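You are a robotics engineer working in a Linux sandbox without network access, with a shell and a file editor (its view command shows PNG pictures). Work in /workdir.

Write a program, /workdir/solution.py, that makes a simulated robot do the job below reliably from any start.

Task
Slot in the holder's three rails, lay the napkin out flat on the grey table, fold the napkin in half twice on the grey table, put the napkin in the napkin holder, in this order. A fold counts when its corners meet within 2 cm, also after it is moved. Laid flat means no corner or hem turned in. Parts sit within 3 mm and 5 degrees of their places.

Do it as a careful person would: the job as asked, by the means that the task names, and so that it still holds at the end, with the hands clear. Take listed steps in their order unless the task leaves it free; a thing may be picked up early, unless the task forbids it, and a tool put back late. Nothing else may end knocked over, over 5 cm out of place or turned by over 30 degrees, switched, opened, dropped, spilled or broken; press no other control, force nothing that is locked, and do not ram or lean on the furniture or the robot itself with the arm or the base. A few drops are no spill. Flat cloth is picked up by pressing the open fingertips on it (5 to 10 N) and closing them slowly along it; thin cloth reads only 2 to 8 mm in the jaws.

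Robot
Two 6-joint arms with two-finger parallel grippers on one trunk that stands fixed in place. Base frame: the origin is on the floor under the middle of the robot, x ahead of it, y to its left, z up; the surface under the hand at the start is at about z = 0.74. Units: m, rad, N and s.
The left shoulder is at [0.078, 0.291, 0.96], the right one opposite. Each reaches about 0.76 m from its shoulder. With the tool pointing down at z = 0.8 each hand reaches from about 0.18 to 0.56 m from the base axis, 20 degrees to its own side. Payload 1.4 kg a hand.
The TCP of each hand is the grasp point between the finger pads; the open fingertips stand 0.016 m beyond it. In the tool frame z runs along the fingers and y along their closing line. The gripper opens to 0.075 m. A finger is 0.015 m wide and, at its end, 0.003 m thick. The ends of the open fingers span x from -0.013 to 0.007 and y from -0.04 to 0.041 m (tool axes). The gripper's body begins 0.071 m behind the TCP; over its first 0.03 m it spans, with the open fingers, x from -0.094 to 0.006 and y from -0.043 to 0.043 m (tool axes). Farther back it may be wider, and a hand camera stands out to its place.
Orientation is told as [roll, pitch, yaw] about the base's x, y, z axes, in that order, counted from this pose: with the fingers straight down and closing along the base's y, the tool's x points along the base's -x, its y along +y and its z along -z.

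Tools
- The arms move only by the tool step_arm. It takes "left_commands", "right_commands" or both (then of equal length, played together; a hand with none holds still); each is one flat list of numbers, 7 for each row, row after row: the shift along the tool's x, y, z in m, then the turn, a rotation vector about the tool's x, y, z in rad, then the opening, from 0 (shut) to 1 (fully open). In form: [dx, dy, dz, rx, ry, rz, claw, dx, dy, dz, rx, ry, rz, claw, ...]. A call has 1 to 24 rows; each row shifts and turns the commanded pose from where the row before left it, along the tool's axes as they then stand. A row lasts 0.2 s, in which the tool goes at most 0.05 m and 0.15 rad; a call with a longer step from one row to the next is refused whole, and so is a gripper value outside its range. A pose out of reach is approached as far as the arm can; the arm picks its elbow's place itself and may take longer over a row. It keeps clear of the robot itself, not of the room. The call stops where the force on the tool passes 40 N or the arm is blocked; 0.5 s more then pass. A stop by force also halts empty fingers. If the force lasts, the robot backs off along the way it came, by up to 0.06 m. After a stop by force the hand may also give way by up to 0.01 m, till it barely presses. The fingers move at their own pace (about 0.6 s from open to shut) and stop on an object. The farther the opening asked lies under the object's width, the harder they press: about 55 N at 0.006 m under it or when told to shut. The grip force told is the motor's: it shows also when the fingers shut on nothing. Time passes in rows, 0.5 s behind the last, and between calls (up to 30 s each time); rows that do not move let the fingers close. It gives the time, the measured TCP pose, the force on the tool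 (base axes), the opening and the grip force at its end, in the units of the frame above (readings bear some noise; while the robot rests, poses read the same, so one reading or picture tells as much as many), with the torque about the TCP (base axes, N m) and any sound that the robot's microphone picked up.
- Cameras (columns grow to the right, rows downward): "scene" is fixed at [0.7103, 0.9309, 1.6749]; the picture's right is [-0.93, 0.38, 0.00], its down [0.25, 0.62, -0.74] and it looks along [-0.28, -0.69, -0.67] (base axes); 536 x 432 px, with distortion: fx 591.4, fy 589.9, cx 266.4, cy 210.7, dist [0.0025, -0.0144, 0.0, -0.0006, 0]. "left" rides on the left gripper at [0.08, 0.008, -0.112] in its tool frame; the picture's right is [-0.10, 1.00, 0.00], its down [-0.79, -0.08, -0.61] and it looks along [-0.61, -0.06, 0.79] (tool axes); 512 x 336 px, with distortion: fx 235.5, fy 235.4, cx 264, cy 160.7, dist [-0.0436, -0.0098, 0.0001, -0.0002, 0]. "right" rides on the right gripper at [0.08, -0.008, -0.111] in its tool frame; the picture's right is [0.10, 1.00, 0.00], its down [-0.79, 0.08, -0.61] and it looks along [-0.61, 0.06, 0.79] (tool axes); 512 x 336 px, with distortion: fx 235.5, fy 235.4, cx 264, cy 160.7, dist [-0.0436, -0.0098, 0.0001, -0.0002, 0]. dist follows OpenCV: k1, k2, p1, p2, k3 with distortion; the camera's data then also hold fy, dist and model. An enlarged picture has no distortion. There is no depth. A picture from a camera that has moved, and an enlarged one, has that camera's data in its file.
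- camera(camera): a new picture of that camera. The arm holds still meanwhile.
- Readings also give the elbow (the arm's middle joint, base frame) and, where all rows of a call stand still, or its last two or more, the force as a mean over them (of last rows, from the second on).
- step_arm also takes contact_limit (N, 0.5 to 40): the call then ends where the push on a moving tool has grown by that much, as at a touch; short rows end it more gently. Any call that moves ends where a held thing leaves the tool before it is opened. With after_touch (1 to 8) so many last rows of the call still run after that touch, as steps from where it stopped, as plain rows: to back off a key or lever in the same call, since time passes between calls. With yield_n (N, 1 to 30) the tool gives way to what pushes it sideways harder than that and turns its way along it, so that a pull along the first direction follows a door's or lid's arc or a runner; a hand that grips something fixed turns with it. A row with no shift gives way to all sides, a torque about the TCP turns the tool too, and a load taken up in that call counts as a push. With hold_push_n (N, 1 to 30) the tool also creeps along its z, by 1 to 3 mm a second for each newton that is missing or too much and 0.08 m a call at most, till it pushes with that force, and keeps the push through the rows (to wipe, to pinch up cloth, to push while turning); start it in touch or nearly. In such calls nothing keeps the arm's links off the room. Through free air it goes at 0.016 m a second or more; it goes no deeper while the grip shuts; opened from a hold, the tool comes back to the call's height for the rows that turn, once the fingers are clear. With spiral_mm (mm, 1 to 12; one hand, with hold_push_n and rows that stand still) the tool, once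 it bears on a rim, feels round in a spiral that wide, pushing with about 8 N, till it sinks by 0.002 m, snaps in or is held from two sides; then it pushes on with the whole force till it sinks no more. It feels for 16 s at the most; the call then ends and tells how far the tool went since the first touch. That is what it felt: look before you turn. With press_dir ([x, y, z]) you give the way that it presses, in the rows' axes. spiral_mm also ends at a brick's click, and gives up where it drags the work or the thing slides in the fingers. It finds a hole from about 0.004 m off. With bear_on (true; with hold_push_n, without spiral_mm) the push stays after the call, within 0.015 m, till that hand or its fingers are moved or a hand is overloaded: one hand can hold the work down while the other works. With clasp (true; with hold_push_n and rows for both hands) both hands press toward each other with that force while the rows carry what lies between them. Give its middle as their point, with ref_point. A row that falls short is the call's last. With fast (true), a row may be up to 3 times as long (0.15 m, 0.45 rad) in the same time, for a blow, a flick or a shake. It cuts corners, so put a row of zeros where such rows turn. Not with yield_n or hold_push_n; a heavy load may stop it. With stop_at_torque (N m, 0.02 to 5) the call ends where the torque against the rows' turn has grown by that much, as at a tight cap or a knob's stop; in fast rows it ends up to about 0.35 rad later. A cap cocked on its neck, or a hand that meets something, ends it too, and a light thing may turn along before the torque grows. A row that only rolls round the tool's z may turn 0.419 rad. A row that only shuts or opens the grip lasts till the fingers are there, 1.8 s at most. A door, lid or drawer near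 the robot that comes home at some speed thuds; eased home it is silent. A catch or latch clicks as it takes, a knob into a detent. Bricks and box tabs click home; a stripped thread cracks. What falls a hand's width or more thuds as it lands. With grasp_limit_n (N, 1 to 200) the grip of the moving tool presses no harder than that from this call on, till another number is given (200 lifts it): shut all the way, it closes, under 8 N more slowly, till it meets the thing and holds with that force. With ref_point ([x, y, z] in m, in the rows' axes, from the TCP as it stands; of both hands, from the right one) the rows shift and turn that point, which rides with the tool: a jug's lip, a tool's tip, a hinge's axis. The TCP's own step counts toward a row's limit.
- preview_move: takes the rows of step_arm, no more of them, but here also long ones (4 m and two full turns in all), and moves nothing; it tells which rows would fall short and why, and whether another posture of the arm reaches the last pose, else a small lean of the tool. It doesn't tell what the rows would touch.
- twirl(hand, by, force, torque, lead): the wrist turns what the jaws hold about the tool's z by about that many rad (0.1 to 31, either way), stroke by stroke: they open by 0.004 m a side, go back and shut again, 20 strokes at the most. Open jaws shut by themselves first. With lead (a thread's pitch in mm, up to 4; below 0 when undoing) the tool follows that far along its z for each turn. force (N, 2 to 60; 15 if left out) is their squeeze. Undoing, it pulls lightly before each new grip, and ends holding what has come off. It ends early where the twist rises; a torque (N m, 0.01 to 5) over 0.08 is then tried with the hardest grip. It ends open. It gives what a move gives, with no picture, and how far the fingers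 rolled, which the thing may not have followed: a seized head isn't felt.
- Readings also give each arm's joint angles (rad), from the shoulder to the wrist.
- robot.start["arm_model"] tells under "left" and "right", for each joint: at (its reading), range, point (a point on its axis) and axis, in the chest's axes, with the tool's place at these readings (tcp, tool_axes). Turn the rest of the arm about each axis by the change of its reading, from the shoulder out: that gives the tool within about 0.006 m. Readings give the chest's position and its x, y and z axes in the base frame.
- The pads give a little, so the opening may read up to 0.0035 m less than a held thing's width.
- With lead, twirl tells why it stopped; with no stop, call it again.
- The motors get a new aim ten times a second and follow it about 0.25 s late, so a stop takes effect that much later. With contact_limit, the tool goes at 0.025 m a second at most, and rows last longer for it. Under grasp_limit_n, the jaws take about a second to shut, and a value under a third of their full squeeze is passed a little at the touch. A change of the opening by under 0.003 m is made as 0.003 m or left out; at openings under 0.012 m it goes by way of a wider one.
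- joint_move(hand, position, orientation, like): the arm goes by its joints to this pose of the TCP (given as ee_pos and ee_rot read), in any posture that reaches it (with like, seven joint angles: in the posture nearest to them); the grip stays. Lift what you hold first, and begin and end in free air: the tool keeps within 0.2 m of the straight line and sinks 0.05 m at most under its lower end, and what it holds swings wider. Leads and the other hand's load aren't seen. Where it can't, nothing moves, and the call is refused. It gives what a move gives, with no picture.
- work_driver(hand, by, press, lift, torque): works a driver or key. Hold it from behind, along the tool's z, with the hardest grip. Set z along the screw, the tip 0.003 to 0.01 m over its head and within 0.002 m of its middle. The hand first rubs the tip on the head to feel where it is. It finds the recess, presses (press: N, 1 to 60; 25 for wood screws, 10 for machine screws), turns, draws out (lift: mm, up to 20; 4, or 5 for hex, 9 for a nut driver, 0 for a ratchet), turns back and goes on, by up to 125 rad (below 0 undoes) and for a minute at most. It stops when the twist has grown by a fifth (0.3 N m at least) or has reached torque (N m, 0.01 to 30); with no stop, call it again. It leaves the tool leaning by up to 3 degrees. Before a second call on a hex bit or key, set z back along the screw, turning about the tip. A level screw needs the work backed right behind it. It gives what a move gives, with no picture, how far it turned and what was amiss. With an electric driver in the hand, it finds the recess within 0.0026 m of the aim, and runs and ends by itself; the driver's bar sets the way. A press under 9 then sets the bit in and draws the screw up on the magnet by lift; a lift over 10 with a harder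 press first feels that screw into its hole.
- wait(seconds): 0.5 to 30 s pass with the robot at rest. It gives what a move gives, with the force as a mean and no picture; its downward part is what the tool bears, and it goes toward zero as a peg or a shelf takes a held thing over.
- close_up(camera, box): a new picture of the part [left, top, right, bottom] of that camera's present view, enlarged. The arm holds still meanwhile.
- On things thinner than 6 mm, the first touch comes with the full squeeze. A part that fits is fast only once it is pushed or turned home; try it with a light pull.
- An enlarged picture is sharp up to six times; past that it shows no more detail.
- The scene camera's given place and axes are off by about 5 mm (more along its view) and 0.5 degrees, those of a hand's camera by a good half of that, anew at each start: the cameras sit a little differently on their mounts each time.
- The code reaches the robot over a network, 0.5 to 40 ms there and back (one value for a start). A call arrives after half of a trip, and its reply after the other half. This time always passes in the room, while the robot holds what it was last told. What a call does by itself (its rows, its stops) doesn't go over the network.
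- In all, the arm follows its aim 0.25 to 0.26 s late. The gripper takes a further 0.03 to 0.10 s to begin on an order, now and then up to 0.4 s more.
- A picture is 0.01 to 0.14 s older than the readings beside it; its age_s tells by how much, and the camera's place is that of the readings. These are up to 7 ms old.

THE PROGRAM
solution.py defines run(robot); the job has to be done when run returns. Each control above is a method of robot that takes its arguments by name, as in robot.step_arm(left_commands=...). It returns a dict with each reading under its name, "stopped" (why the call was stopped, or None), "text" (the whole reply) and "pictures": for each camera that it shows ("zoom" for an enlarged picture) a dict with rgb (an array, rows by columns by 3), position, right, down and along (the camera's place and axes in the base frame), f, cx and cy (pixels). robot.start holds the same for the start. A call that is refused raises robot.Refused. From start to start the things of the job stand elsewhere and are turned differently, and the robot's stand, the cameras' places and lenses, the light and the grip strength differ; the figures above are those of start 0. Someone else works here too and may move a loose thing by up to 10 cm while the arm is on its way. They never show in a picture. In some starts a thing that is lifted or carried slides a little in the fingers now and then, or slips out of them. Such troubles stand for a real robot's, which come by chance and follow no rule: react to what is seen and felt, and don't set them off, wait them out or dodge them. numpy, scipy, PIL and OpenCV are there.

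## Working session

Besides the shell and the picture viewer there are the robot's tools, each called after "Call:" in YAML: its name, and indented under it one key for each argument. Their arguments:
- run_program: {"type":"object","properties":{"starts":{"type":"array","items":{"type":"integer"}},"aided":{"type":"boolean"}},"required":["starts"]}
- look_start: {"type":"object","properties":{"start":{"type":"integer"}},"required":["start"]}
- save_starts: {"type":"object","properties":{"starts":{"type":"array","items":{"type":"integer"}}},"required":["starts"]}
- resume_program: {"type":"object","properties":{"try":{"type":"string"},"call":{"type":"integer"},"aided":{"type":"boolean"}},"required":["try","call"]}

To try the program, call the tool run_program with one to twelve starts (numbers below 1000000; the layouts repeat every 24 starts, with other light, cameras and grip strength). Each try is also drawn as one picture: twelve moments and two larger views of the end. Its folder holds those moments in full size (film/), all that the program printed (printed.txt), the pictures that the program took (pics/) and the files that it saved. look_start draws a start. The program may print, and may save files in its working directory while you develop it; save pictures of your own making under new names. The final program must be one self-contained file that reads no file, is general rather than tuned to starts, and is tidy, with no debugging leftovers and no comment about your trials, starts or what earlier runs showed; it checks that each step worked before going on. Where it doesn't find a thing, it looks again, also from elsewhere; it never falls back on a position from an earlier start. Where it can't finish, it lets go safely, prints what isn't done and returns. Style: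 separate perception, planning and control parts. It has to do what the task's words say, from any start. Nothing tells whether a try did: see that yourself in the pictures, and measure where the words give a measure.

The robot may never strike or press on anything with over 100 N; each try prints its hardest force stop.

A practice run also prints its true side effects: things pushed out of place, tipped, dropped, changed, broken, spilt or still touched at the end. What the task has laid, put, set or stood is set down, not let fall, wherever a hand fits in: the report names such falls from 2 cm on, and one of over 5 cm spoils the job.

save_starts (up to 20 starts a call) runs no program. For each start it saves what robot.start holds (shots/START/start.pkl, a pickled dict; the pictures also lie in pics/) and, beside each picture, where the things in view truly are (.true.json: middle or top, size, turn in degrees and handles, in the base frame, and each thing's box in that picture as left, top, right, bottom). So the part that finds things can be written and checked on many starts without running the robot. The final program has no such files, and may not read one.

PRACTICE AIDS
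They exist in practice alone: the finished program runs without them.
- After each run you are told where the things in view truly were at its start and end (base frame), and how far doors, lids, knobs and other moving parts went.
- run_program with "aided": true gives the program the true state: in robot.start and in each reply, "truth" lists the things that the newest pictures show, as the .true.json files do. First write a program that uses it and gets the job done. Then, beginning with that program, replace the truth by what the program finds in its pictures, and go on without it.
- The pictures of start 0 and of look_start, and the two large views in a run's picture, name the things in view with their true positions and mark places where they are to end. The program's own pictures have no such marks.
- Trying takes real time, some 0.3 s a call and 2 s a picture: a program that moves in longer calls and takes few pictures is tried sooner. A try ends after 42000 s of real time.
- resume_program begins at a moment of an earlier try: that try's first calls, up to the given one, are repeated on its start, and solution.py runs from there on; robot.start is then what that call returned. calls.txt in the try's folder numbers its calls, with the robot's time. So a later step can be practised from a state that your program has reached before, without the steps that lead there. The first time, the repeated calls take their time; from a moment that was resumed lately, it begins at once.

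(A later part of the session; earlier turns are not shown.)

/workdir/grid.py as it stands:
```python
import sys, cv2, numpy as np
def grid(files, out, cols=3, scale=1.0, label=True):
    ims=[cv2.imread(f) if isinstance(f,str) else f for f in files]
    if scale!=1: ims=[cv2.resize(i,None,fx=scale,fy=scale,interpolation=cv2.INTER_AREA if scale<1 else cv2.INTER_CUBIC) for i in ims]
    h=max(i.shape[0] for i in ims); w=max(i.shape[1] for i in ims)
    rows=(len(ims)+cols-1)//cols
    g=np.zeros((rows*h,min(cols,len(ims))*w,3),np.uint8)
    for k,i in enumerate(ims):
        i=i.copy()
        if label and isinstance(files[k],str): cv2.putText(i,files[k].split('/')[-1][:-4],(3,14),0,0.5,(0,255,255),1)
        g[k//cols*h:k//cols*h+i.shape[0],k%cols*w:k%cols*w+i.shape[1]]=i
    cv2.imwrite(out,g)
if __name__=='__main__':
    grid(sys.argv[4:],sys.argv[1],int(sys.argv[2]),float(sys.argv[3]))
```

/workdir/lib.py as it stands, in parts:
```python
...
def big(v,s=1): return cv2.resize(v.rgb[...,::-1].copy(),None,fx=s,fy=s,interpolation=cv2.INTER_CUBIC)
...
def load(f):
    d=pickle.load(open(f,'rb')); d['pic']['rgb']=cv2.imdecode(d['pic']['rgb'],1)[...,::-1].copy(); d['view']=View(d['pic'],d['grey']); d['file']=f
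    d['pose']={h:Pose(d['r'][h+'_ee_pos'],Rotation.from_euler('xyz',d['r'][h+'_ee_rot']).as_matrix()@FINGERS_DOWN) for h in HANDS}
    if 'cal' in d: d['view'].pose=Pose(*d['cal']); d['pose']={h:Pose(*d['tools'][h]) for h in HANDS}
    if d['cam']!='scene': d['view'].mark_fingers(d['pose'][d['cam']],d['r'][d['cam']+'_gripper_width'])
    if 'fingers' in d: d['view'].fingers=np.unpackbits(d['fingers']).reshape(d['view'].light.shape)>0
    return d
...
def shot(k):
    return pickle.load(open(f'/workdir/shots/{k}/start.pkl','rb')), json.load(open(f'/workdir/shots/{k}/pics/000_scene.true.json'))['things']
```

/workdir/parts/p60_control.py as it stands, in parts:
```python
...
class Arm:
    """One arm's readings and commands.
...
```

```bash
cd /workdir && cat parts/p72* parts/p74* exp.py build.py ed.py st.py sheet.py plan.py
```

```text
# =============================================================================
# The job: handling cloth
# =============================================================================

def tilted(pose, angle):
    """The pose with one finger lowered and the other raised."""
    return pose.turned(angle * unit(np.cross(pose.R[:, 1], UP)), pose @ FINGERTIP)


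class ClothHands:
    """Pinches, lifts and lays the napkin."""

    PRESS = 8.0
    HOLDS = 0.0006

    def __init__(self, bench):
        self.bench, self.rig = bench, bench.rig

    def touch_down(self, poses):
        """Lowers the fingertips from just over the table onto it. Gives the poses at the height where they stand."""
        for depth in (0.007, 0.016):
            down = {arm: Way(pose.shifted(-depth * UP)) for arm, pose in poses.items()
                    if depth < 0.01 or arm.miss[2] > -0.0035}
            if down:
                self.rig.move(down, speed=0.012, free=False)
        for arm in poses:
            arm.stay()
        return {arm: tip_pose(arm.tip, pose.R) for arm, pose in poses.items()}

    def pinch(self, poses, opening, on_table=()):
        """Presses the open fingertips on the cloth, rocks them till both bear, and shuts them. Gives the arms that hold none."""
        rig = self.rig
        rig.move({arm: Way(pose.shifted(0.015 * UP), opening) for arm, pose in poses.items()}, speed=0.025, settle=0.002)
        standing = self.touch_down(poses)
        rig.move(*[{arm: Way(tilted(pose, 0.01 * part), push=-self.PRESS * UP) for arm, pose in standing.items()}
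                   for part in (1.0, 1.1, -1.0, -1.1, 0.0, 0.1)], speed=0.05, free=False)
        for arm in poses:
            log('  pressed', arm.name, ((arm.tip - poses[arm] @ FINGERTIP) * 1000).round(1), 'tilt %.1f' % np.degrees(arm.pose.R[2, 1]))  #DEV
            if arm in on_table:
                self.bench.calibration.add_touch(arm, TABLE_Z + 0.001)
            arm.stay()
        DEV['tag'] = 'low'; [rig.look(a.name) for a in poses]  #DEV
        for _ in range(2):
            if rig.move({arm: Way(opening=0.0, push=-0.9 * self.PRESS * UP) for arm in poses},
                        *[{arm: Way(push=-part * self.PRESS * UP) for arm in poses} for part in (0.85, 0.8)],
                        speed=0.009, free=False):
                break
        rig.move({arm: Way(arm.goal.shifted(0.012 * UP)) for arm in poses}, speed=0.012)
        DEV['tag'] = 'shut'; [rig.look(a.name) for a in poses]  #DEV
        log('  widths', {a.name: a.width for a in poses}, opening)  #DEV
        return [arm for arm in poses if arm.width < self.HOLDS]

    def let_go(self, arms, opening=0.04):
        self.rig.move({arm: Way(arm.goal.shifted(0.001 * UP), opening) for arm in arms},
                      *[{arm: Way(arm.goal.shifted(rise * UP)) for arm in arms} for rise in (0.002, 0.004)],
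                      {arm: Way(backed_off(arm.goal.shifted(0.04 * UP), 0.04)) for arm in arms}, speed=0.025)

    def smooth_out(self, ways, opening):
        """Lets go on the table so that each hand's outer finger draws its pleat out along that hand's way."""
        poses = {arm: tilted(arm.goal, -0.05 * np.sign(arm.goal.R[:, 1] @ way) - np.arcsin(arm.goal.R[2, 1])) for arm, way in ways.items()}
        standing = self.touch_down({arm: tip_pose(at_height(pose @ FINGERTIP, TABLE_Z + 0.002), pose.R) for arm, pose in poses.items()})
        DEV['tag'] = 'laid'; [self.rig.look(a.name) for a in ways]  #DEV
        self.rig.move({arm: Way(push=-2.5 * UP) for arm in ways},
                      *[{arm: Way(pose.shifted(part * opening / 2 * ways[arm]), min(part, 1.0) * opening, -2.5 * UP)
                         for arm, pose in standing.items()} for part in (0.3, 0.6, 0.9, 1.2, 1.35)], speed=0.03, free=False)
        DEV['tag'] = 'smoothed'; [self.rig.look(a.name) for a in ways]  #DEV
        for arm in ways:
            arm.stay()
        self.rig.move({arm: Way(arm.goal.shifted(0.015 * UP)) for arm in ways},
                      {arm: Way(backed_off(arm.goal.shifted(0.04 * UP), 0.04)) for arm in ways}, speed=0.025)

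    @staticmethod
    def abreast(yaws, middle, across, span):
        """The leg that holds the hands so far apart about a middle; across points to the left hand."""
        lean = np.clip(4 * (0.28 - span), 0.0, 0.6)
        return {arm: Way(carry_pose(middle + arm.side * span / 2 * across, yaw, lean)) for arm, yaw in yaws.items()}

    def stretch(self, yaws, middle, across, span, most):
        """Draws the hands apart till the cloth between them is taut. Gives that span."""
        left, right = self.rig.left, self.rig.right
        reached = (left.tip - right.tip) @ across
        while span < most:
            span, before = span + 0.02, reached
            self.rig.move(self.abreast(yaws, middle, across, span), speed=0.015, free=False)
            reached = (left.tip - right.tip) @ across
            log(f'  stretch {span:.3f} reached {reached:.3f}', left.width, right.width)  #DEV
            if reached < span - 0.02 or reached < min(span - 0.008, before + 0.011):
                break
        return reached


class Spreader:
    """Lays the napkin out flat: takes two corners, lets it hang from them and draws it down on the table."""

    HANG = 0.33

    def __init__(self, bench):
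        self.bench, self.rig, self.hands = bench, bench.rig, ClothHands(bench)

    def aim(self, grips):
        """Hovers over the grips and finds their tips again from close by."""
        self.bench.travel({grip.arm: backed_off(grip.pose) for grip in grips}, JAW_TRAVEL)
        DEV['tag'] = 'hover'  #DEV
        for grip in grips:
            sight = Sight(self.rig.look(grip.arm.name))
            region = np.linalg.norm(TABLE_CHART.points(TABLE_Z) - grip.point, axis=-1) < 0.06
            near = [corner for corner in sight.corners(region)
                    if norm(corner.point - grip.corner.point) < 0.035 and corner.inward @ grip.corner.inward > 0.6]
            corner = min(near, key=lambda c: c.flaw + 50 * norm(c.point - grip.corner.point), default=None)
            if corner is not None and corner.flaw < 3.5:
                log('  re-aim', grip.arm.name, ((corner.point - grip.corner.point) * 1000).round(), f'{grip.corner.flaw:.1f} -> {corner.flaw:.1f}')  #DEV
                corner.flaw = min(corner.flaw, grip.corner.flaw)
                grip.corner = corner
            grip.place(sight.cloth | ~sight.known & region, self.bench.holder)

    def take(self, grips):
        """Pinches the cloth at the grips. Gives those that hold none."""
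        for tilt in (0.0, 0.02, -0.02, 0.0):
            self.aim(grips)
            empty = self.hands.pinch({grip.arm: tilted(grip.pose, tilt) for grip in grips}, grips[0].opening,
                                     [grip.arm for grip in grips if grip.corner.flaw < 1.8])
            grips = [grip for grip in grips if grip.arm in empty]
            if not grips:
                break
            for grip in grips:
                grip.opening += 0.004
        return grips

    def tow(self, grip):
        """Draws the napkin out by one corner, along the table. Gives where it then lies."""
        holder, arm = self.bench.holder.p, grip.arm
        first, last = holder[1] - 0.2, holder[1] - 0.56
        first, last = (first, last) if arm is self.rig.right else (max(last, -0.25), first)
        x, yaw = max(holder[0] - 0.09, 0.42), tool_yaw(grip.pose)
        self.bench.rest([self.rig.other(arm)])
        self.rig.move(*[{arm: Way(carry_pose(tip, yaw))} for tip in (
            at_height(grip.point, TABLE_Z + 0.15), [x, first, TABLE_Z + self.HANG], [x, last, TABLE_Z + 0.015])], speed=0.03)
        self.hands.let_go([arm])
        return np.array([x, (first + last) / 2, TABLE_Z])

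    def lift(self, grips, top):
        """Lifts both grips till the hem hangs across at top, and draws it taut. Gives the hands' yaws and span."""
        rig, hands, across = self.rig, self.hands, direction(np.pi / 2)
        begin = {grip.arm: tool_yaw(grip.pose) for grip in grips}
        yaws = {grip.arm: begin[grip.arm] + wrap(heading(-grip.arm.side * across) - heading(grip.hem)) for grip in grips}
        line, middle = rig.left.tip - rig.right.tip, at_height((rig.left.tip + rig.right.tip) / 2, TABLE_Z + 0.12)
        span = min(norm(line), NAPKIN_SIDE - 0.04)
        rig.move({arm: Way(arm.goal.shifted(0.08 * UP)) for arm in yaws},
                 *[hands.abreast({arm: begin[arm] + part * (yaws[arm] - begin[arm]) for arm in yaws}, middle + part * (top - middle),
                                 direction(heading(line) + part * wrap(np.pi / 2 - heading(line))), span + part * max(0.0, 0.18 - span))
                   for part in (0.25, 0.5, 0.75, 1.0)], speed=0.03)
        return yaws, hands.stretch(yaws, top, across, max(span, 0.18), 0.42)

    def hang_and_lay(self, grips):
        """Lets the napkin hang from both grips and lays it down, trailing behind them. Gives where the grips end."""
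        rig, hands, holder = self.rig, self.hands, self.bench.holder.p
        neat = all(grip.at_corner for grip in grips)
        away = not neat or sum(np.cross(grips[0].toward, grip.corner.inward)[2] for grip in grips) < 0
        way, across = direction(0.0 if away else np.pi), direction(np.pi / 2)
        near, left_y = max(holder[0] - 0.275, 0.225), holder[1] - BASE_HALF - 0.025
        top = np.array([0.28 if away else near + 0.37, left_y - NAPKIN_SIDE / 2, TABLE_Z + self.HANG])
        yaws, span = self.lift(grips, top)
        DEV['tag'] = 'hang'; rig.look('scene'); napkin_truth(f'hang span {span:.3f} away {away} neat {neat} yaws {np.round(list(yaws.values()), 2)}')  #DEV
        end = np.array([near + (0.3 if away else 0.06), left_y - max(NAPKIN_SIDE, span + 0.025) / 2, TABLE_Z + 0.012])
        low = end + 0.012 * UP - 0.015 * way
        rig.move(*[hands.abreast(yaws, top + part * (low - top), across, span) for part in np.linspace(0.2, 1, 5)],
                 hands.abreast(yaws, end, across, span), speed=0.025, free=False)
        hands.smooth_out({arm: way for arm in yaws}, 0.05)
        return [end + 0.045 * way + side * (span / 2 + 0.01) * across for side in (1, -1)], end - 0.11 * way
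def run(robot):
    DEV['limit']=2000; DEV['truth']=robot.start.get('truth')
    b=Bench(Counted(robot)); rig=b.rig; b.find_holder(); sp=Spreader(b)
    near=b.holder.p+[-.06,-.37,0]; shun=[]
    for k in range(6):
        DEV['tag']=f'survey{k}'; n=b.survey(near); napkin_truth(f'round {k} area {n.area:.4f}')
        sheet,faults=measure_sheet(n,[NAPKIN_SIDE/2]*2); log('SHEET',sheet.frame.p,round(sheet.frame.yaw,2),sheet.half*2,'unseen',np.isnan(faults).sum(),'worst',np.sort(np.nan_to_num(faults))[::-1][:4]*1000)
        log('corners',[(tuple((c.point[:2]*1000).round().astype(int).tolist()),round(c.flaw,1)) for c in n.corners if c.flaw<3.5])
        checkpoint(b,f'r{k}',near=n.centre,shun=shun); near=n.centre
        oc=np.array(truth('napkin')[0]['own_corners'])
        if k==5 or truth('napkin')[0]['lies_open']>.975 and np.linalg.norm(oc-np.roll(oc,1,0),axis=1).min()>.318 or time.time()-DEV['t0']>1400: break
        g=choose_grips(n,rig.left,rig.right,b.holder,shun)
        if g is None:
            g=choose_tow(n,b.arms,b.holder,shun); log('TOW',g.arm.name,g.corner.point,g.corner.flaw); b.rest([rig.other(g.arm)])
            if not sp.take([g]): near=sp.tow(g); shun=[]
            else: shun.append((g.corner.point,2))
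            continue
        log('GRIPS',[(x.corner.point[:2].round(3).tolist(),round(float(x.corner.flaw),1),round(float(x.cost),2),x.lean) for x in g])
        empty=sp.take(g)
        if not empty: tips,near=sp.hang_and_lay(g); shun=[(t,.7) for t in tips]
        else: log('TAKE FAILED'); shun+=[(x.corner.point,2) for x in empty]; sp.hands.let_go(b.arms)
import sys,glob,re
src=''.join(open(f).read() for f in sorted(glob.glob('/workdir/parts/p[0-9]*.py')))
if len(sys.argv)>1 and sys.argv[1]!='final':
    for a in sys.argv[1:]: src+='\n'+open(a).read()
else:
    src=''.join(l for l in src.splitlines(True) if not l.rstrip().endswith('#DEV'))
open('/workdir/solution.py','w').write(src); compile(src,'solution.py','exec'); print(len(src.splitlines()),'lines')
import glob
def sub(p,a,b,n=1):
    p=glob.glob(f'/workdir/parts/{p}*.py')[0] if not p.endswith('.py') else p
    s=open(p).read(); assert s.count(a)>=1,(p,a); assert n==0 or s.count(a)==n,(p,a,s.count(a)); open(p,'w').write(s.replace(a,b))
def cut(p,a,b,new=''):
    """replace from marker a up to (not including) marker b (None = end of file)"""
    p=glob.glob(f'/workdir/parts/{p}*.py')[0] if not p.endswith('.py') else p
    s=open(p).read(); i=s.index(a); j=len(s) if b is None else s.index(b,i+1); open(p,'w').write(s[:i]+new+s[j:])
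import sys,glob,re
for d in sorted(glob.glob('runs/'+sys.argv[1])):
    out=[]
    for l in open(d+'/log.txt'):
        if l.startswith('NAPKIN round'): out.append('\n  R'+l.split()[2]+' '+re.search(r'open (\S+)',l)[1]+' '+re.sub(r'[. ]+',',',l.split('sides [')[1].strip()[:-2]))
        elif l.startswith('GRIPS'): out.append(' G'+str([(x[1],x[2]) for x in eval(l[5:])]).replace(' ',''))
        elif l.startswith('NAPKIN hang'): w=l.split(); out.append(f' span{w[3]} {"away" if w[5]=="True" else "toward"}')
        elif l.startswith('  widths'): out.append(' w'+'/'.join(f'{v*1000:.0f}' for v in eval(l[8:l.index('}')+1]).values()))
        elif l.startswith(('TOW','SHORT','TAKE','FIX','FOLD','DONE')): out.append(' '+l.split()[0])
        elif 'TEXT' in l and 'left the tool' not in l: out.append(' !'+('body' if 'body' in l else 'other' if 'other arm' in l else 'blocked' if 'blocked' in l else 'force' if 'force' in l else 'joint'))
    print(d[5:],''.join(out))
# python3 sheet.py run cols scale [first last | cam= | tag=] : contact sheet of recorded pictures
from lib import *
runs=sorted(glob.glob('/workdir/runs/'+sys.argv[1])); cols=int(sys.argv[2]); sc=float(sys.argv[3]); sel=sys.argv[4:]
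os.system('rm -f view/a.png'); ims=[]
for run in runs:
    for f in sorted(glob.glob(run+'/rec/*.pkl')):
        n=int(f[-7:-4]); d=pickle.load(open(f,'rb')); ok=True
        for s in sel:
            if s.startswith('cam='): ok&=d['cam'] in s[4:].split(',')
            elif s.startswith('tag='): ok&=any(d['tag'].startswith(t) for t in s[4:].split(','))
            elif '-' in s: a,b=s.split('-'); ok&=int(a)<=n<=int(b)
            else: ok&=n in map(int,s.split(','))
        if not ok: continue
        im=cv2.imdecode(d['pic']['rgb'],1); im=cv2.resize(im,None,fx=sc,fy=sc,interpolation=cv2.INTER_AREA if sc<1 else cv2.INTER_CUBIC)
        text(im,f"{run.split('start')[-1]}:{n} {d['cam'][0]} {d['tag']}"); ims.append(im)
grid(ims,'view/a.png',cols); print(len(ims))
# python3 plan.py runglob tagprefix [cols] : top-down mosaics of the surveys
from lib import *
import itertools
os.system('rm -f view/a.png'); ims=[]; cols=int(sys.argv[3]) if len(sys.argv)>3 else 4; cell=float(sys.argv[4]) if len(sys.argv)>4 else .0015
for run in sorted(sum([glob.glob('runs/'+g) for g in sys.argv[1].split(',')],[])):
    R=[]
    for f in sorted(glob.glob(run+'/rec/*.pkl')):
        d=pickle.load(open(f,'rb'))
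        if d['cam']!='scene' and any(d['tag'].startswith(t) for t in sys.argv[2].split(',')): R.append((int(f[-7:-4]),d['tag'],f))
    groups=[]
    for n,t,f in R:
        if groups and groups[-1][-1][1]==t and n-groups[-1][-1][0]<=1: groups[-1].append((n,t,f))
        else: groups.append([(n,t,f)])
    for g in groups:
        D=[load(f) for _,_,f in g]; S=[Sight(d['view']) for d in D]; ko=np.zeros(TABLE_CHART.shape,bool); n=Napkin(S)
        c=n.centre if n.found else np.array([.42,-.1,0]); ch=Chart(c-.24,c+.24,cell); P=ch.points(TABLE_Z+.001)
        best=np.full(ch.shape,np.inf); im=np.zeros(ch.shape+(3,),np.uint8)
        for d in D:
            v=d['view']; px=v.project(P); dist=np.linalg.norm(P-v.pose.p,axis=-1); dist[~v.shows(px)|(v.sample(v.fingers,px)>0)|((P-v.pose.p)@v.pose.R[:,2]<.6*dist)]=np.inf
            m=dist<best; best[m]=dist[m]; im[m]=np.dstack([v.sample(v.rgb[...,k],px) for k in (2,1,0)])[m]
        im=np.clip(im*(150/max(np.median(im[np.isfinite(best)]),60)),0,255).astype(np.uint8)
        T=[t for d in D for t in (d['truth'] or []) if t['name']=='napkin']
        if T:
            for p in np.array(T[0]['own_corners']): dots(im,ch.index(p)[::-1],(0,255,0),1,2)
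        im=im[::-1,::-1].copy(); text(im,f"{run.split('start')[-1]}:{g[0][0]} {g[0][1]} {T[0]['lies_open'] if T else ''}"); ims.append(im)
grid(ims,'view/a.png',cols); print(len(ims))
```

```bash
cd /workdir && cat lib.py && ls runs shots | head -120 && cat shots/0/pics/000_scene.true.json | head -150
```

```text
import glob,pickle,json,sys,time,os
src=''.join(open(f).read() for f in sorted(glob.glob('/workdir/parts/p[0-9]*.py')))
exec(compile(src,'all_parts','exec'))
from grid import grid
np.set_printoptions(precision=4, suppress=True, linewidth=170)
def big(v,s=1): return cv2.resize(v.rgb[...,::-1].copy(),None,fx=s,fy=s,interpolation=cv2.INTER_CUBIC)
def dots(im,P,col,s=1,r=1):
    for p in np.reshape(P,(-1,2)): cv2.circle(im,tuple((((p+.5)*s-.5)*16).astype(int)),int(r*16),col,-1,cv2.LINE_AA,4)
def text(im,t,y=14): cv2.putText(im,t,(3,y),0,0.5,(0,0,0),3); cv2.putText(im,t,(3,y),0,0.5,(0,255,255),1)
def load(f):
    d=pickle.load(open(f,'rb')); d['pic']['rgb']=cv2.imdecode(d['pic']['rgb'],1)[...,::-1].copy(); d['view']=View(d['pic'],d['grey']); d['file']=f
    d['pose']={h:Pose(d['r'][h+'_ee_pos'],Rotation.from_euler('xyz',d['r'][h+'_ee_rot']).as_matrix()@FINGERS_DOWN) for h in HANDS}
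    if 'cal' in d: d['view'].pose=Pose(*d['cal']); d['pose']={h:Pose(*d['tools'][h]) for h in HANDS}
    if d['cam']!='scene': d['view'].mark_fingers(d['pose'][d['cam']],d['r'][d['cam']+'_gripper_width'])
    if 'fingers' in d: d['view'].fingers=np.unpackbits(d['fingers']).reshape(d['view'].light.shape)>0
    return d
def recs(run): return [load(f) for f in sorted(glob.glob(f'/workdir/runs/{run}/rec/*.pkl'))]
def shot(k):
    return pickle.load(open(f'/workdir/shots/{k}/start.pkl','rb')), json.load(open(f'/workdir/shots/{k}/pics/000_scene.true.json'))['things']
runs:
003_start12
003_start18
004_start18
005_start18
006_start13
006_start18
006_start3
006_start7
007_start12
007_start13
007_start18
007_start19
008_start4
008_start5
009_start18
009_start19
009_start2
009_start22
009_start3
009_start4
010_start25
010_start30
010_start31
010_start38
010_start41
010_start42
011_start24
011_start29
011_start30
011_start31
011_start33
011_start34
011_start35
011_start38
011_start39
011_start41
011_start44
011_start47
012_start24
012_start30
012_start31
012_start34
012_start41
012_start44
013_start41
014_start2
014_start3
015_start41
016_start41
017_start24
017_start30
017_start31
017_start34
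017_start41
017_start44
018_start24
019_start24
020_start24
021_start24
021_start25
021_start30
021_start31
021_start34
021_start39
021_start41
021_start44

shots:
0
1
10
11
12
13
14
15
16
17
18
19
2
20
21
22
23
3
4
5
6
7
8
9
{"time_s": 0.0, "things": [{"name": "rhinestone rail", "centre": [0.286, 0.281, 0.752], "size": [0.208, 0.012, 0.024], "yaw": -99.0, "tilt": 0, "foot_top_z": [0.74, 0.764], "box": [323, 258, 363, 345]}, {"name": "rhinestone rail", "centre": [0.338, 0.252, 0.752], "size": [0.208, 0.012, 0.024], "yaw": 87.0, "tilt": 0, "foot_top_z": [0.74, 0.764], "box": [292, 257, 336, 341]}, {"name": "rhinestone rail", "centre": [0.372, 0.257, 0.752], "size": [0.208, 0.012, 0.024], "yaw": -89.0, "tilt": 0, "foot_top_z": [0.74, 0.764], "box": [275, 264, 325, 348]}, {"name": "napkin", "centre": [0.458, -0.136, 0.755], "corners": [[0.316, -0.134, 0.741], [0.438, -0.277, 0.743], [0.54, -0.25, 0.748], [0.502, -0.035, 0.764]], "top_z": 0.79, "own_corners": [[0.472, -0.083, 0.741], [0.554, -0.101, 0.756], [0.523, -0.224, 0.741], [0.333, -0.131, 0.741]], "lies_open": 0.37, "box": [153, 164, 253, 231]}, {"name": "grey table", "top": [0.595, -0.02, 0.74], "size": [2.41, 0.69], "yaw": -90.0}, {"name": "napkin holder", "top": [0.54, 0.255, 0.748], "size": [0.208, 0.208], "yaw": -90.0}, {"name": "napkin holder", "centre": [0.54, 0.255, 0.766], "size": [0.254, 0.254, 0.052], "yaw": -90.0, "tilt": 0, "foot_top_z": [0.74, 0.792], "box": [137, 257, 306, 412]}, {"name": "little drawer", "centre": [0.344, 0.505, 0.755], "size": [0.088, 0.115, 0.031], "yaw": -90.0, "tilt": 0, "foot_top_z": [0.74, 0.771], "box": [331, 370, 406, 434]}, {"name": "little drawer", "centre": [0.499, 0.465, 0.755], "size": [0.088, 0.115, 0.031], "yaw": -90.0, "tilt": 0, "foot_top_z": [0.74, 0.771], "box": [239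, 381, 312, 434]}]}
```

View /workdir/start0/pics/000_scene.png

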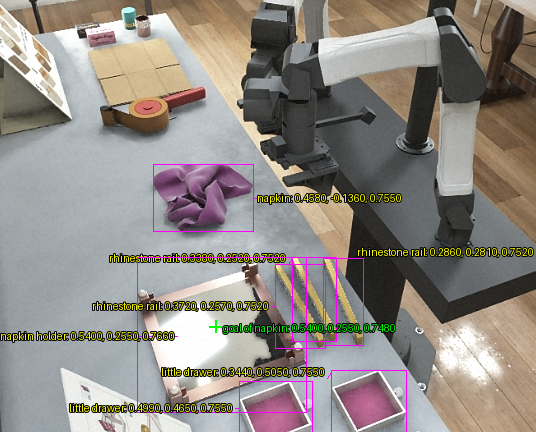

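```bash
cd /workdir && python3 sheet.py '011_start*' 4 0.75 tag=rails && python3 - <<'E'
import json
for k in range(24):
    T=json.load(open(f'/workdir/shots/{k}/pics/000_scene.true.json'))['things']
    for c in ('left','right'):
        T+= json.load(open(f'/workdir/shots/{k}/pics/000_{c}.true.json'))['things']
    H=[t for t in T if t['name']=='napkin holder'][0]; H=H.get('top',H.get('centre'))
    R=sorted({(t['centre'][0],t['centre'][1],round((t['yaw']+0)%180-90)) for t in T if 'rail' in t['name']})
    D=sorted({(t['centre'][0],t['centre'][1]) for t in T if 'drawer' in t['name']})
    print(k,H[:2],R,D)
E
```

```text
22
0 [0.54, 0.255] [(0.286, 0.281, -9), (0.338, 0.252, -3), (0.372, 0.257, 1)] [(0.344, 0.505), (0.499, 0.465)]
1 [0.54, 0.305] [(0.287, 0.23, 5), (0.336, 0.361, -6), (0.384, 0.341, 2)] [(0.344, 0.555), (0.499, 0.515)]
2 [0.54, 0.205] [(0.293, 0.263, 4), (0.34, 0.225, 4), (0.379, 0.228, -1)] [(0.344, 0.455), (0.344, 0.58), (0.499, 0.415)]
3 [0.49, 0.305] [(0.207, 0.322, 0), (0.255, 0.262, -4), (0.297, 0.345, -1)] [(0.294, 0.555), (0.294, 0.68), (0.449, 0.515)]
4 [0.54, 0.205] [(0.3, 0.164, -3), (0.338, 0.188, -2), (0.381, 0.176, -4)] [(0.344, 0.455), (0.499, 0.415)]
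5 [0.54, 0.205] [(0.275, 0.223, 0), (0.333, 0.14, 6), (0.389, 0.204, 1)] [(0.344, 0.455), (0.499, 0.415)]
6 [0.49, 0.105] [(0.229, 0.191, 7), (0.286, 0.133, -3), (0.339, 0.021, 0)] [(0.294, 0.355), (0.294, 0.48), (0.449, 0.315)]
7 [0.44, 0.205] [(0.203, 0.166, -1), (0.236, 0.188, -2), (0.274, 0.16, -3)] [(0.244, 0.455), (0.244, 0.58), (0.399, 0.415)]
8 [0.49, 0.155] [(0.228, 0.154, 1), (0.267, 0.079, 3), (0.306, 0.007, 2)] [(0.294, 0.405), (0.449, 0.365)]
9 [0.54, 0.205] [(0.286, 0.138, -5), (0.339, 0.204, 0), (0.379, 0.207, -3)] [(0.344, 0.455), (0.499, 0.415)]
10 [0.44, 0.155] [(0.191, 0.121, 4), (0.231, 0.157, 1), (0.271, 0.047, -1)] [(0.244, 0.405), (0.399, 0.365)]
11 [0.54, 0.255] [(0.286, 0.272, 3), (0.337, 0.311, 2), (0.38, 0.295, 2)] [(0.344, 0.505), (0.344, 0.63), (0.499, 0.465)]
12 [0.54, 0.255] [(0.256, 0.222, -2), (0.295, 0.217, -4), (0.351, 0.216, 0)] [(0.344, 0.505), (0.344, 0.63), (0.499, 0.465)]
13 [0.49, 0.155] [(0.24, 0.177, 0), (0.28, 0.152, -7), (0.328, 0.134, 0)] [(0.294, 0.405), (0.449, 0.365)]
14 [0.49, 0.305] [(0.247, 0.336, 5), (0.286, 0.304, -1), (0.329, 0.333, -6)] [(0.294, 0.555), (0.449, 0.515)]
15 [0.54, 0.155] [(0.294, 0.213, -3), (0.337, 0.145, 3), (0.392, 0.243, 0)] [(0.344, 0.405), (0.499, 0.365)]
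16 [0.49, 0.205] [(0.233, 0.21, 6), (0.288, 0.223, 0), (0.325, 0.177, -3)] [(0.294, 0.455), (0.449, 0.415)]
17 [0.49, 0.255] [(0.209, 0.189, -2), (0.241, 0.255, 0), (0.327, 0.306, 2)] [(0.294, 0.505), (0.294, 0.63), (0.449, 0.465)]
18 [0.54, 0.205] [(0.264, 0.147, -5), (0.327, 0.24, -11), (0.381, 0.214, 3)] [(0.344, 0.455), (0.499, 0.415)]
19 [0.49, 0.205] [(0.218, 0.221, 0), (0.263, 0.183, 8), (0.334, 0.199, -2)] [(0.294, 0.455), (0.294, 0.58), (0.449, 0.415)]
20 [0.54, 0.205] [(0.284, 0.218, -9), (0.335, 0.21, 0), (0.379, 0.223, 6)] [(0.344, 0.455), (0.499, 0.415)]
21 [0.54, 0.155] [(0.302, 0.084, 1), (0.333, 0.155, 0), (0.378, 0.103, 3)] [(0.344, 0.405), (0.344, 0.53), (0.499, 0.365)]
22 [0.49, 0.205] [(0.232, 0.258, -3), (0.279, 0.201, 0), (0.326, 0.16, 8)] [(0.294, 0.455), (0.449, 0.415)]
23 [0.49, 0.155] [(0.249, 0.177, -4), (0.288, 0.175, -1), (0.325, 0.145, -2)] [(0.294, 0.405), (0.449, 0.365)]
```

View /workdir/view/a.png

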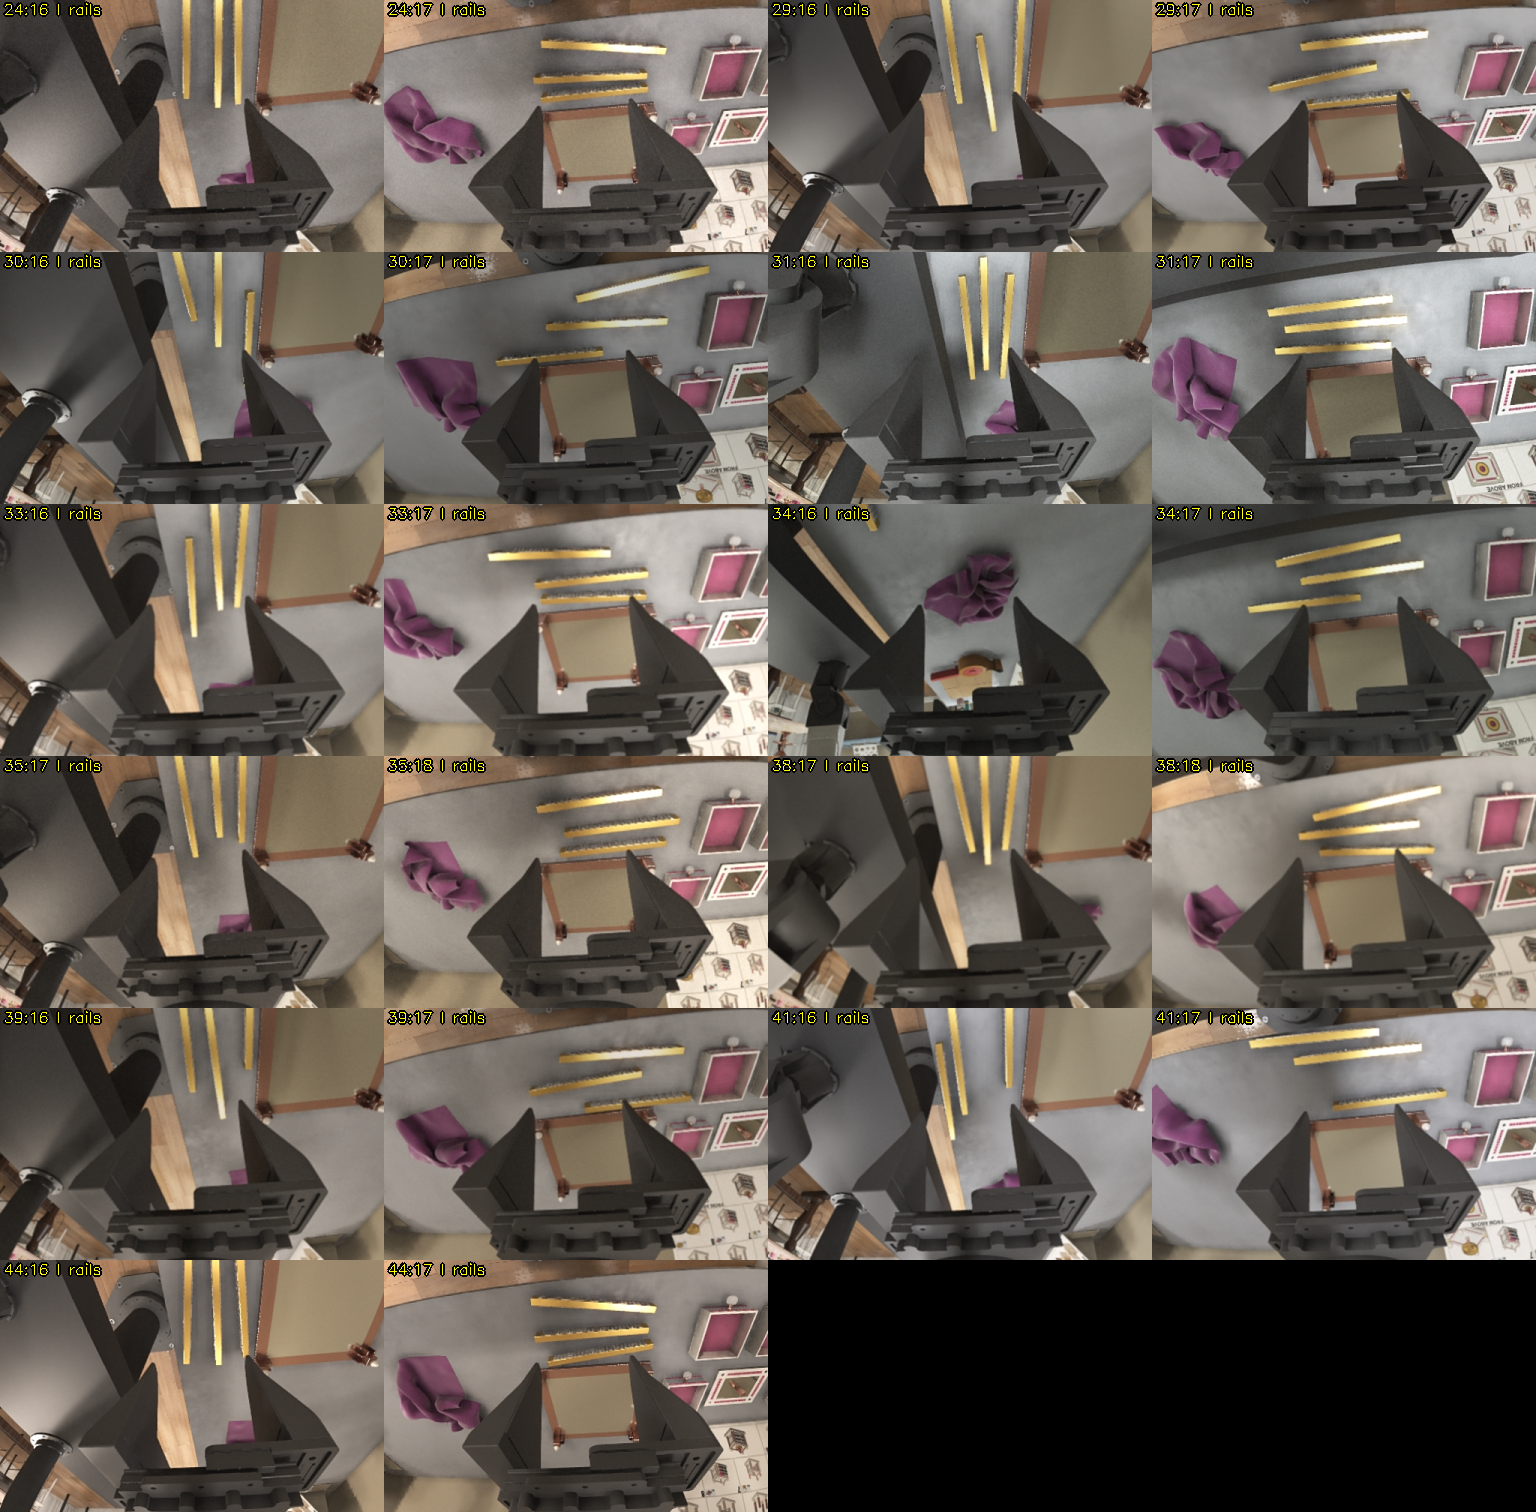

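```bash
cd /workdir && python3 - <<'E'
from lib import *
ims=[]
for r,n in (('011_start30',17),('011_start31',16),('011_start39',17),('011_start38',17)):
    d=load(f'runs/{r}/rec/{n:03d}.pkl'); v=d['view']
    im=big(v,3)[0:480,450:1250]
    g=np.clip(v.gold/.5*255,0,255).astype(np.uint8); l=np.clip((v.light+.5)/1.2*255,0,255).astype(np.uint8)
    g=cv2.resize(np.dstack([l,g,g]),None,fx=3,fy=3,interpolation=cv2.INTER_CUBIC)[0:480,450:1250]
    ims+=[im,g]
grid(ims,'view/a.png',2)
E
```

```text
(no output)
```

View /workdir/view/a.png

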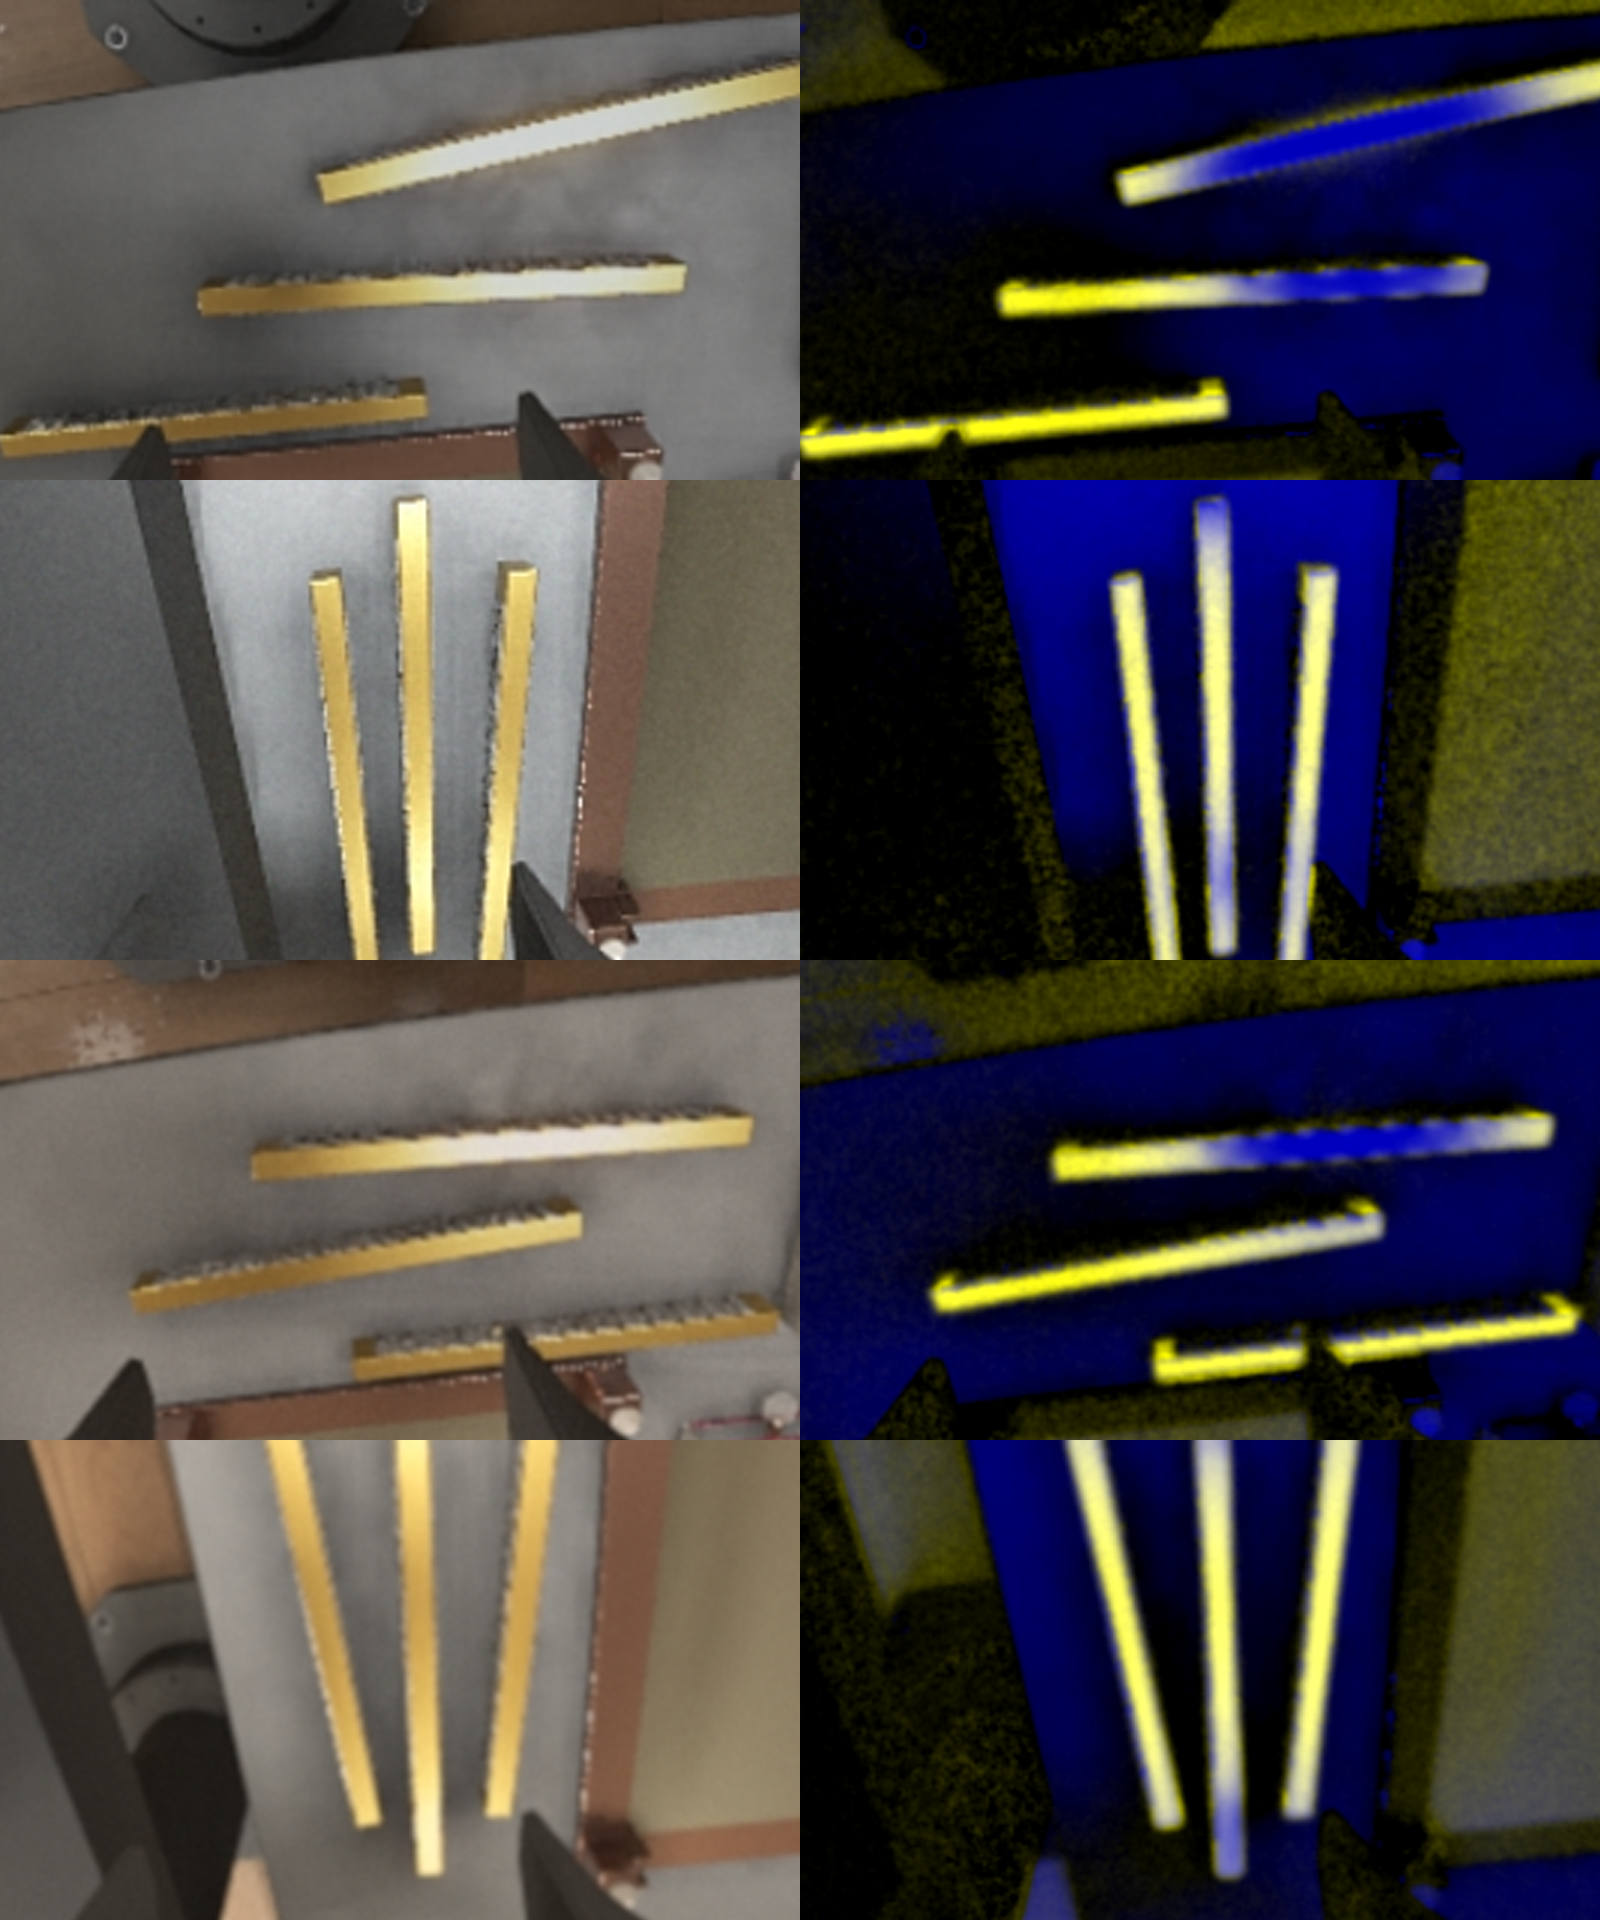

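```bash
cd /workdir && cat runs/0{09,10,11,12,17,21}*/log.txt | grep TEXT | sed -E 's/[-0-9.]+/N/g' | cut -c1-260 | sort | uniq -c | sort -rn | head -30; python3 - <<'E'
from lib import *
s,T=shot(0); a=Arm('left',s); c=a.chain
print(c.points, c.axes, c.low, c.high, c.zero, sep='\n')
print(s['text'][-900:])
print([k for k in s])
E
```

```text
    147     TEXT stops so far: N
     74     TEXT stops so far: N, the hardest at N N
     66     TEXT hardest press of base, trunk or arm so far: N N
     18     TEXT left hand out of reach, approached as far as the arm can: row N (row N: the arm would meet the other arm; short by N m and N rad)
     11     TEXT left hand out of reach, approached as far as the arm can: row N (row N: the arm would meet the robot's body; short by N m and N rad)
     10     TEXT right hand out of reach, approached as far as the arm can: row N (row N: the arm would meet the other arm; short by N m and N rad)
      6     TEXT the right forearm leant on something, up to N N
      4     TEXT stopped in row N (left hand): the arm was blocked (arm near the other arm); the commanded pose is now the measured one
      3     TEXT right hand out of reach, approached as far as the arm can: row N (row N: joint N at its end (N is at the shoulder); short by N m and N rad)
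      2     TEXT stopped in row N (right hand): the force on the tool passed its limit at N N (the readings are from after the stop); the commanded pose is now the measured one
      2     TEXT stopped in row N (right hand): the arm was blocked (forearm on something outside); the commanded pose is now the measured one
      2     TEXT stopped in row N (left hand): the held thing left the tool; the commanded pose is now the measured one
      1     TEXT stopped in row N (right hand): the held thing left the tool; the commanded pose is now the measured one
      1     TEXT stopped in row N (right hand): the arm was blocked; the commanded pose is now the measured one
      1     TEXT stopped in row N (left hand): the force on the tool passed its limit at N N (the readings are from after the stop); the commanded pose is now the measured one
      1     TEXT stopped in row N (left hand): the arm was blocked; the commanded pose is now the measured one
      1     TEXT stopped in row N (left hand): the arm was blocked (hand on the other arm); the commanded pose is now the measured one
      1     TEXT right hand out of reach, approached as far as the arm can: row N (row N: the arm would meet the robot's body; short by N m and N rad)
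      1     TEXT left hand out of reach, approached as far as the arm can: row N (row N: the arm is stretched; short by N m and N rad)
      1     TEXT left hand out of reach, approached as far as the arm can: row N (row N: joint N at its end (N is at the shoulder); short by N m and N rad)
      1     TEXT heard: thud, thud, thud, thud
[[0.06   0.3001 0.9192]
 [0.0778 0.291  0.9601]
 [0.1122 0.2734 1.2213]
 [0.3368 0.1587 1.2192]
 [0.372  0.1408 1.1452]
 [0.3367 0.1585 1.1099]]
[[ 0.      0.     -1.    ]
 [ 0.4548  0.8906  0.    ]
 [ 0.4548  0.8906  0.    ]
 [ 0.4548  0.8906  0.    ]
 [ 0.8906 -0.4548  0.0002]
 [ 0.0038  0.0079  1.    ]]
[-2.5331 -1.4759  0.4899 -1.4859  0.0849 -1.9795]
[2.9694 1.9995 3.0043 1.4859 3.0567 1.9795]
[0.4721 0.1468 1.6722 1.3224 1.5621 0.4637]
time_s: 0.0
left_ee_pos: [0.2923, 0.1578, 0.9791]
left_ee_rot: [-0.008, 0.004, -0.009]
left_wrist_force: [-0.6, 0.0, -0.2]
left_torque: [0.02, 0.01, 0.02]
left_gripper_width: 0.075
left_gripper_force: 0.0
left_joint angles: [0.473, 0.147, 0.0, 1.672, 1.323, 1.562, 0.464]
left_elbow: [0.112, 0.273, 1.2211]
right_ee_pos: [0.2676, -0.0439, 0.9545]
right_ee_rot: [-0.002, -0.003, 0.018]
right_wrist_force: [-0.3, 0.0, -0.5]
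right_torque: [-0.01, -0.02, 0.0]
right_gripper_width: 0.075
right_gripper_force: 0.0
right_joint angles: [0.798, 0.339, 0.0, 1.529, 1.274, 1.574, 0.78]
right_elbow: [0.1349, -0.2231, 1.209]
chest position: [0.0, 0.0001, 0.9601]
chest axes: [[1.0, 0.0, 0.0], [0.0, 1.0, 0.0], [0.0, 0.0, 1.0]]
['stopped', 'text', 'time_s', 'left_ee_pos', 'left_ee_rot', 'left_wrist_force', 'left_torque', 'left_gripper_width', 'left_gripper_force', 'left_joint angles', 'left_elbow', 'right_ee_pos', 'right_ee_rot', 'right_wrist_force', 'right_torque', 'right_gripper_width', 'right_gripper_force', 'right_joint angles', 'right_elbow', 'chest position', 'chest axes', 'pictures', 'arm_model']
```

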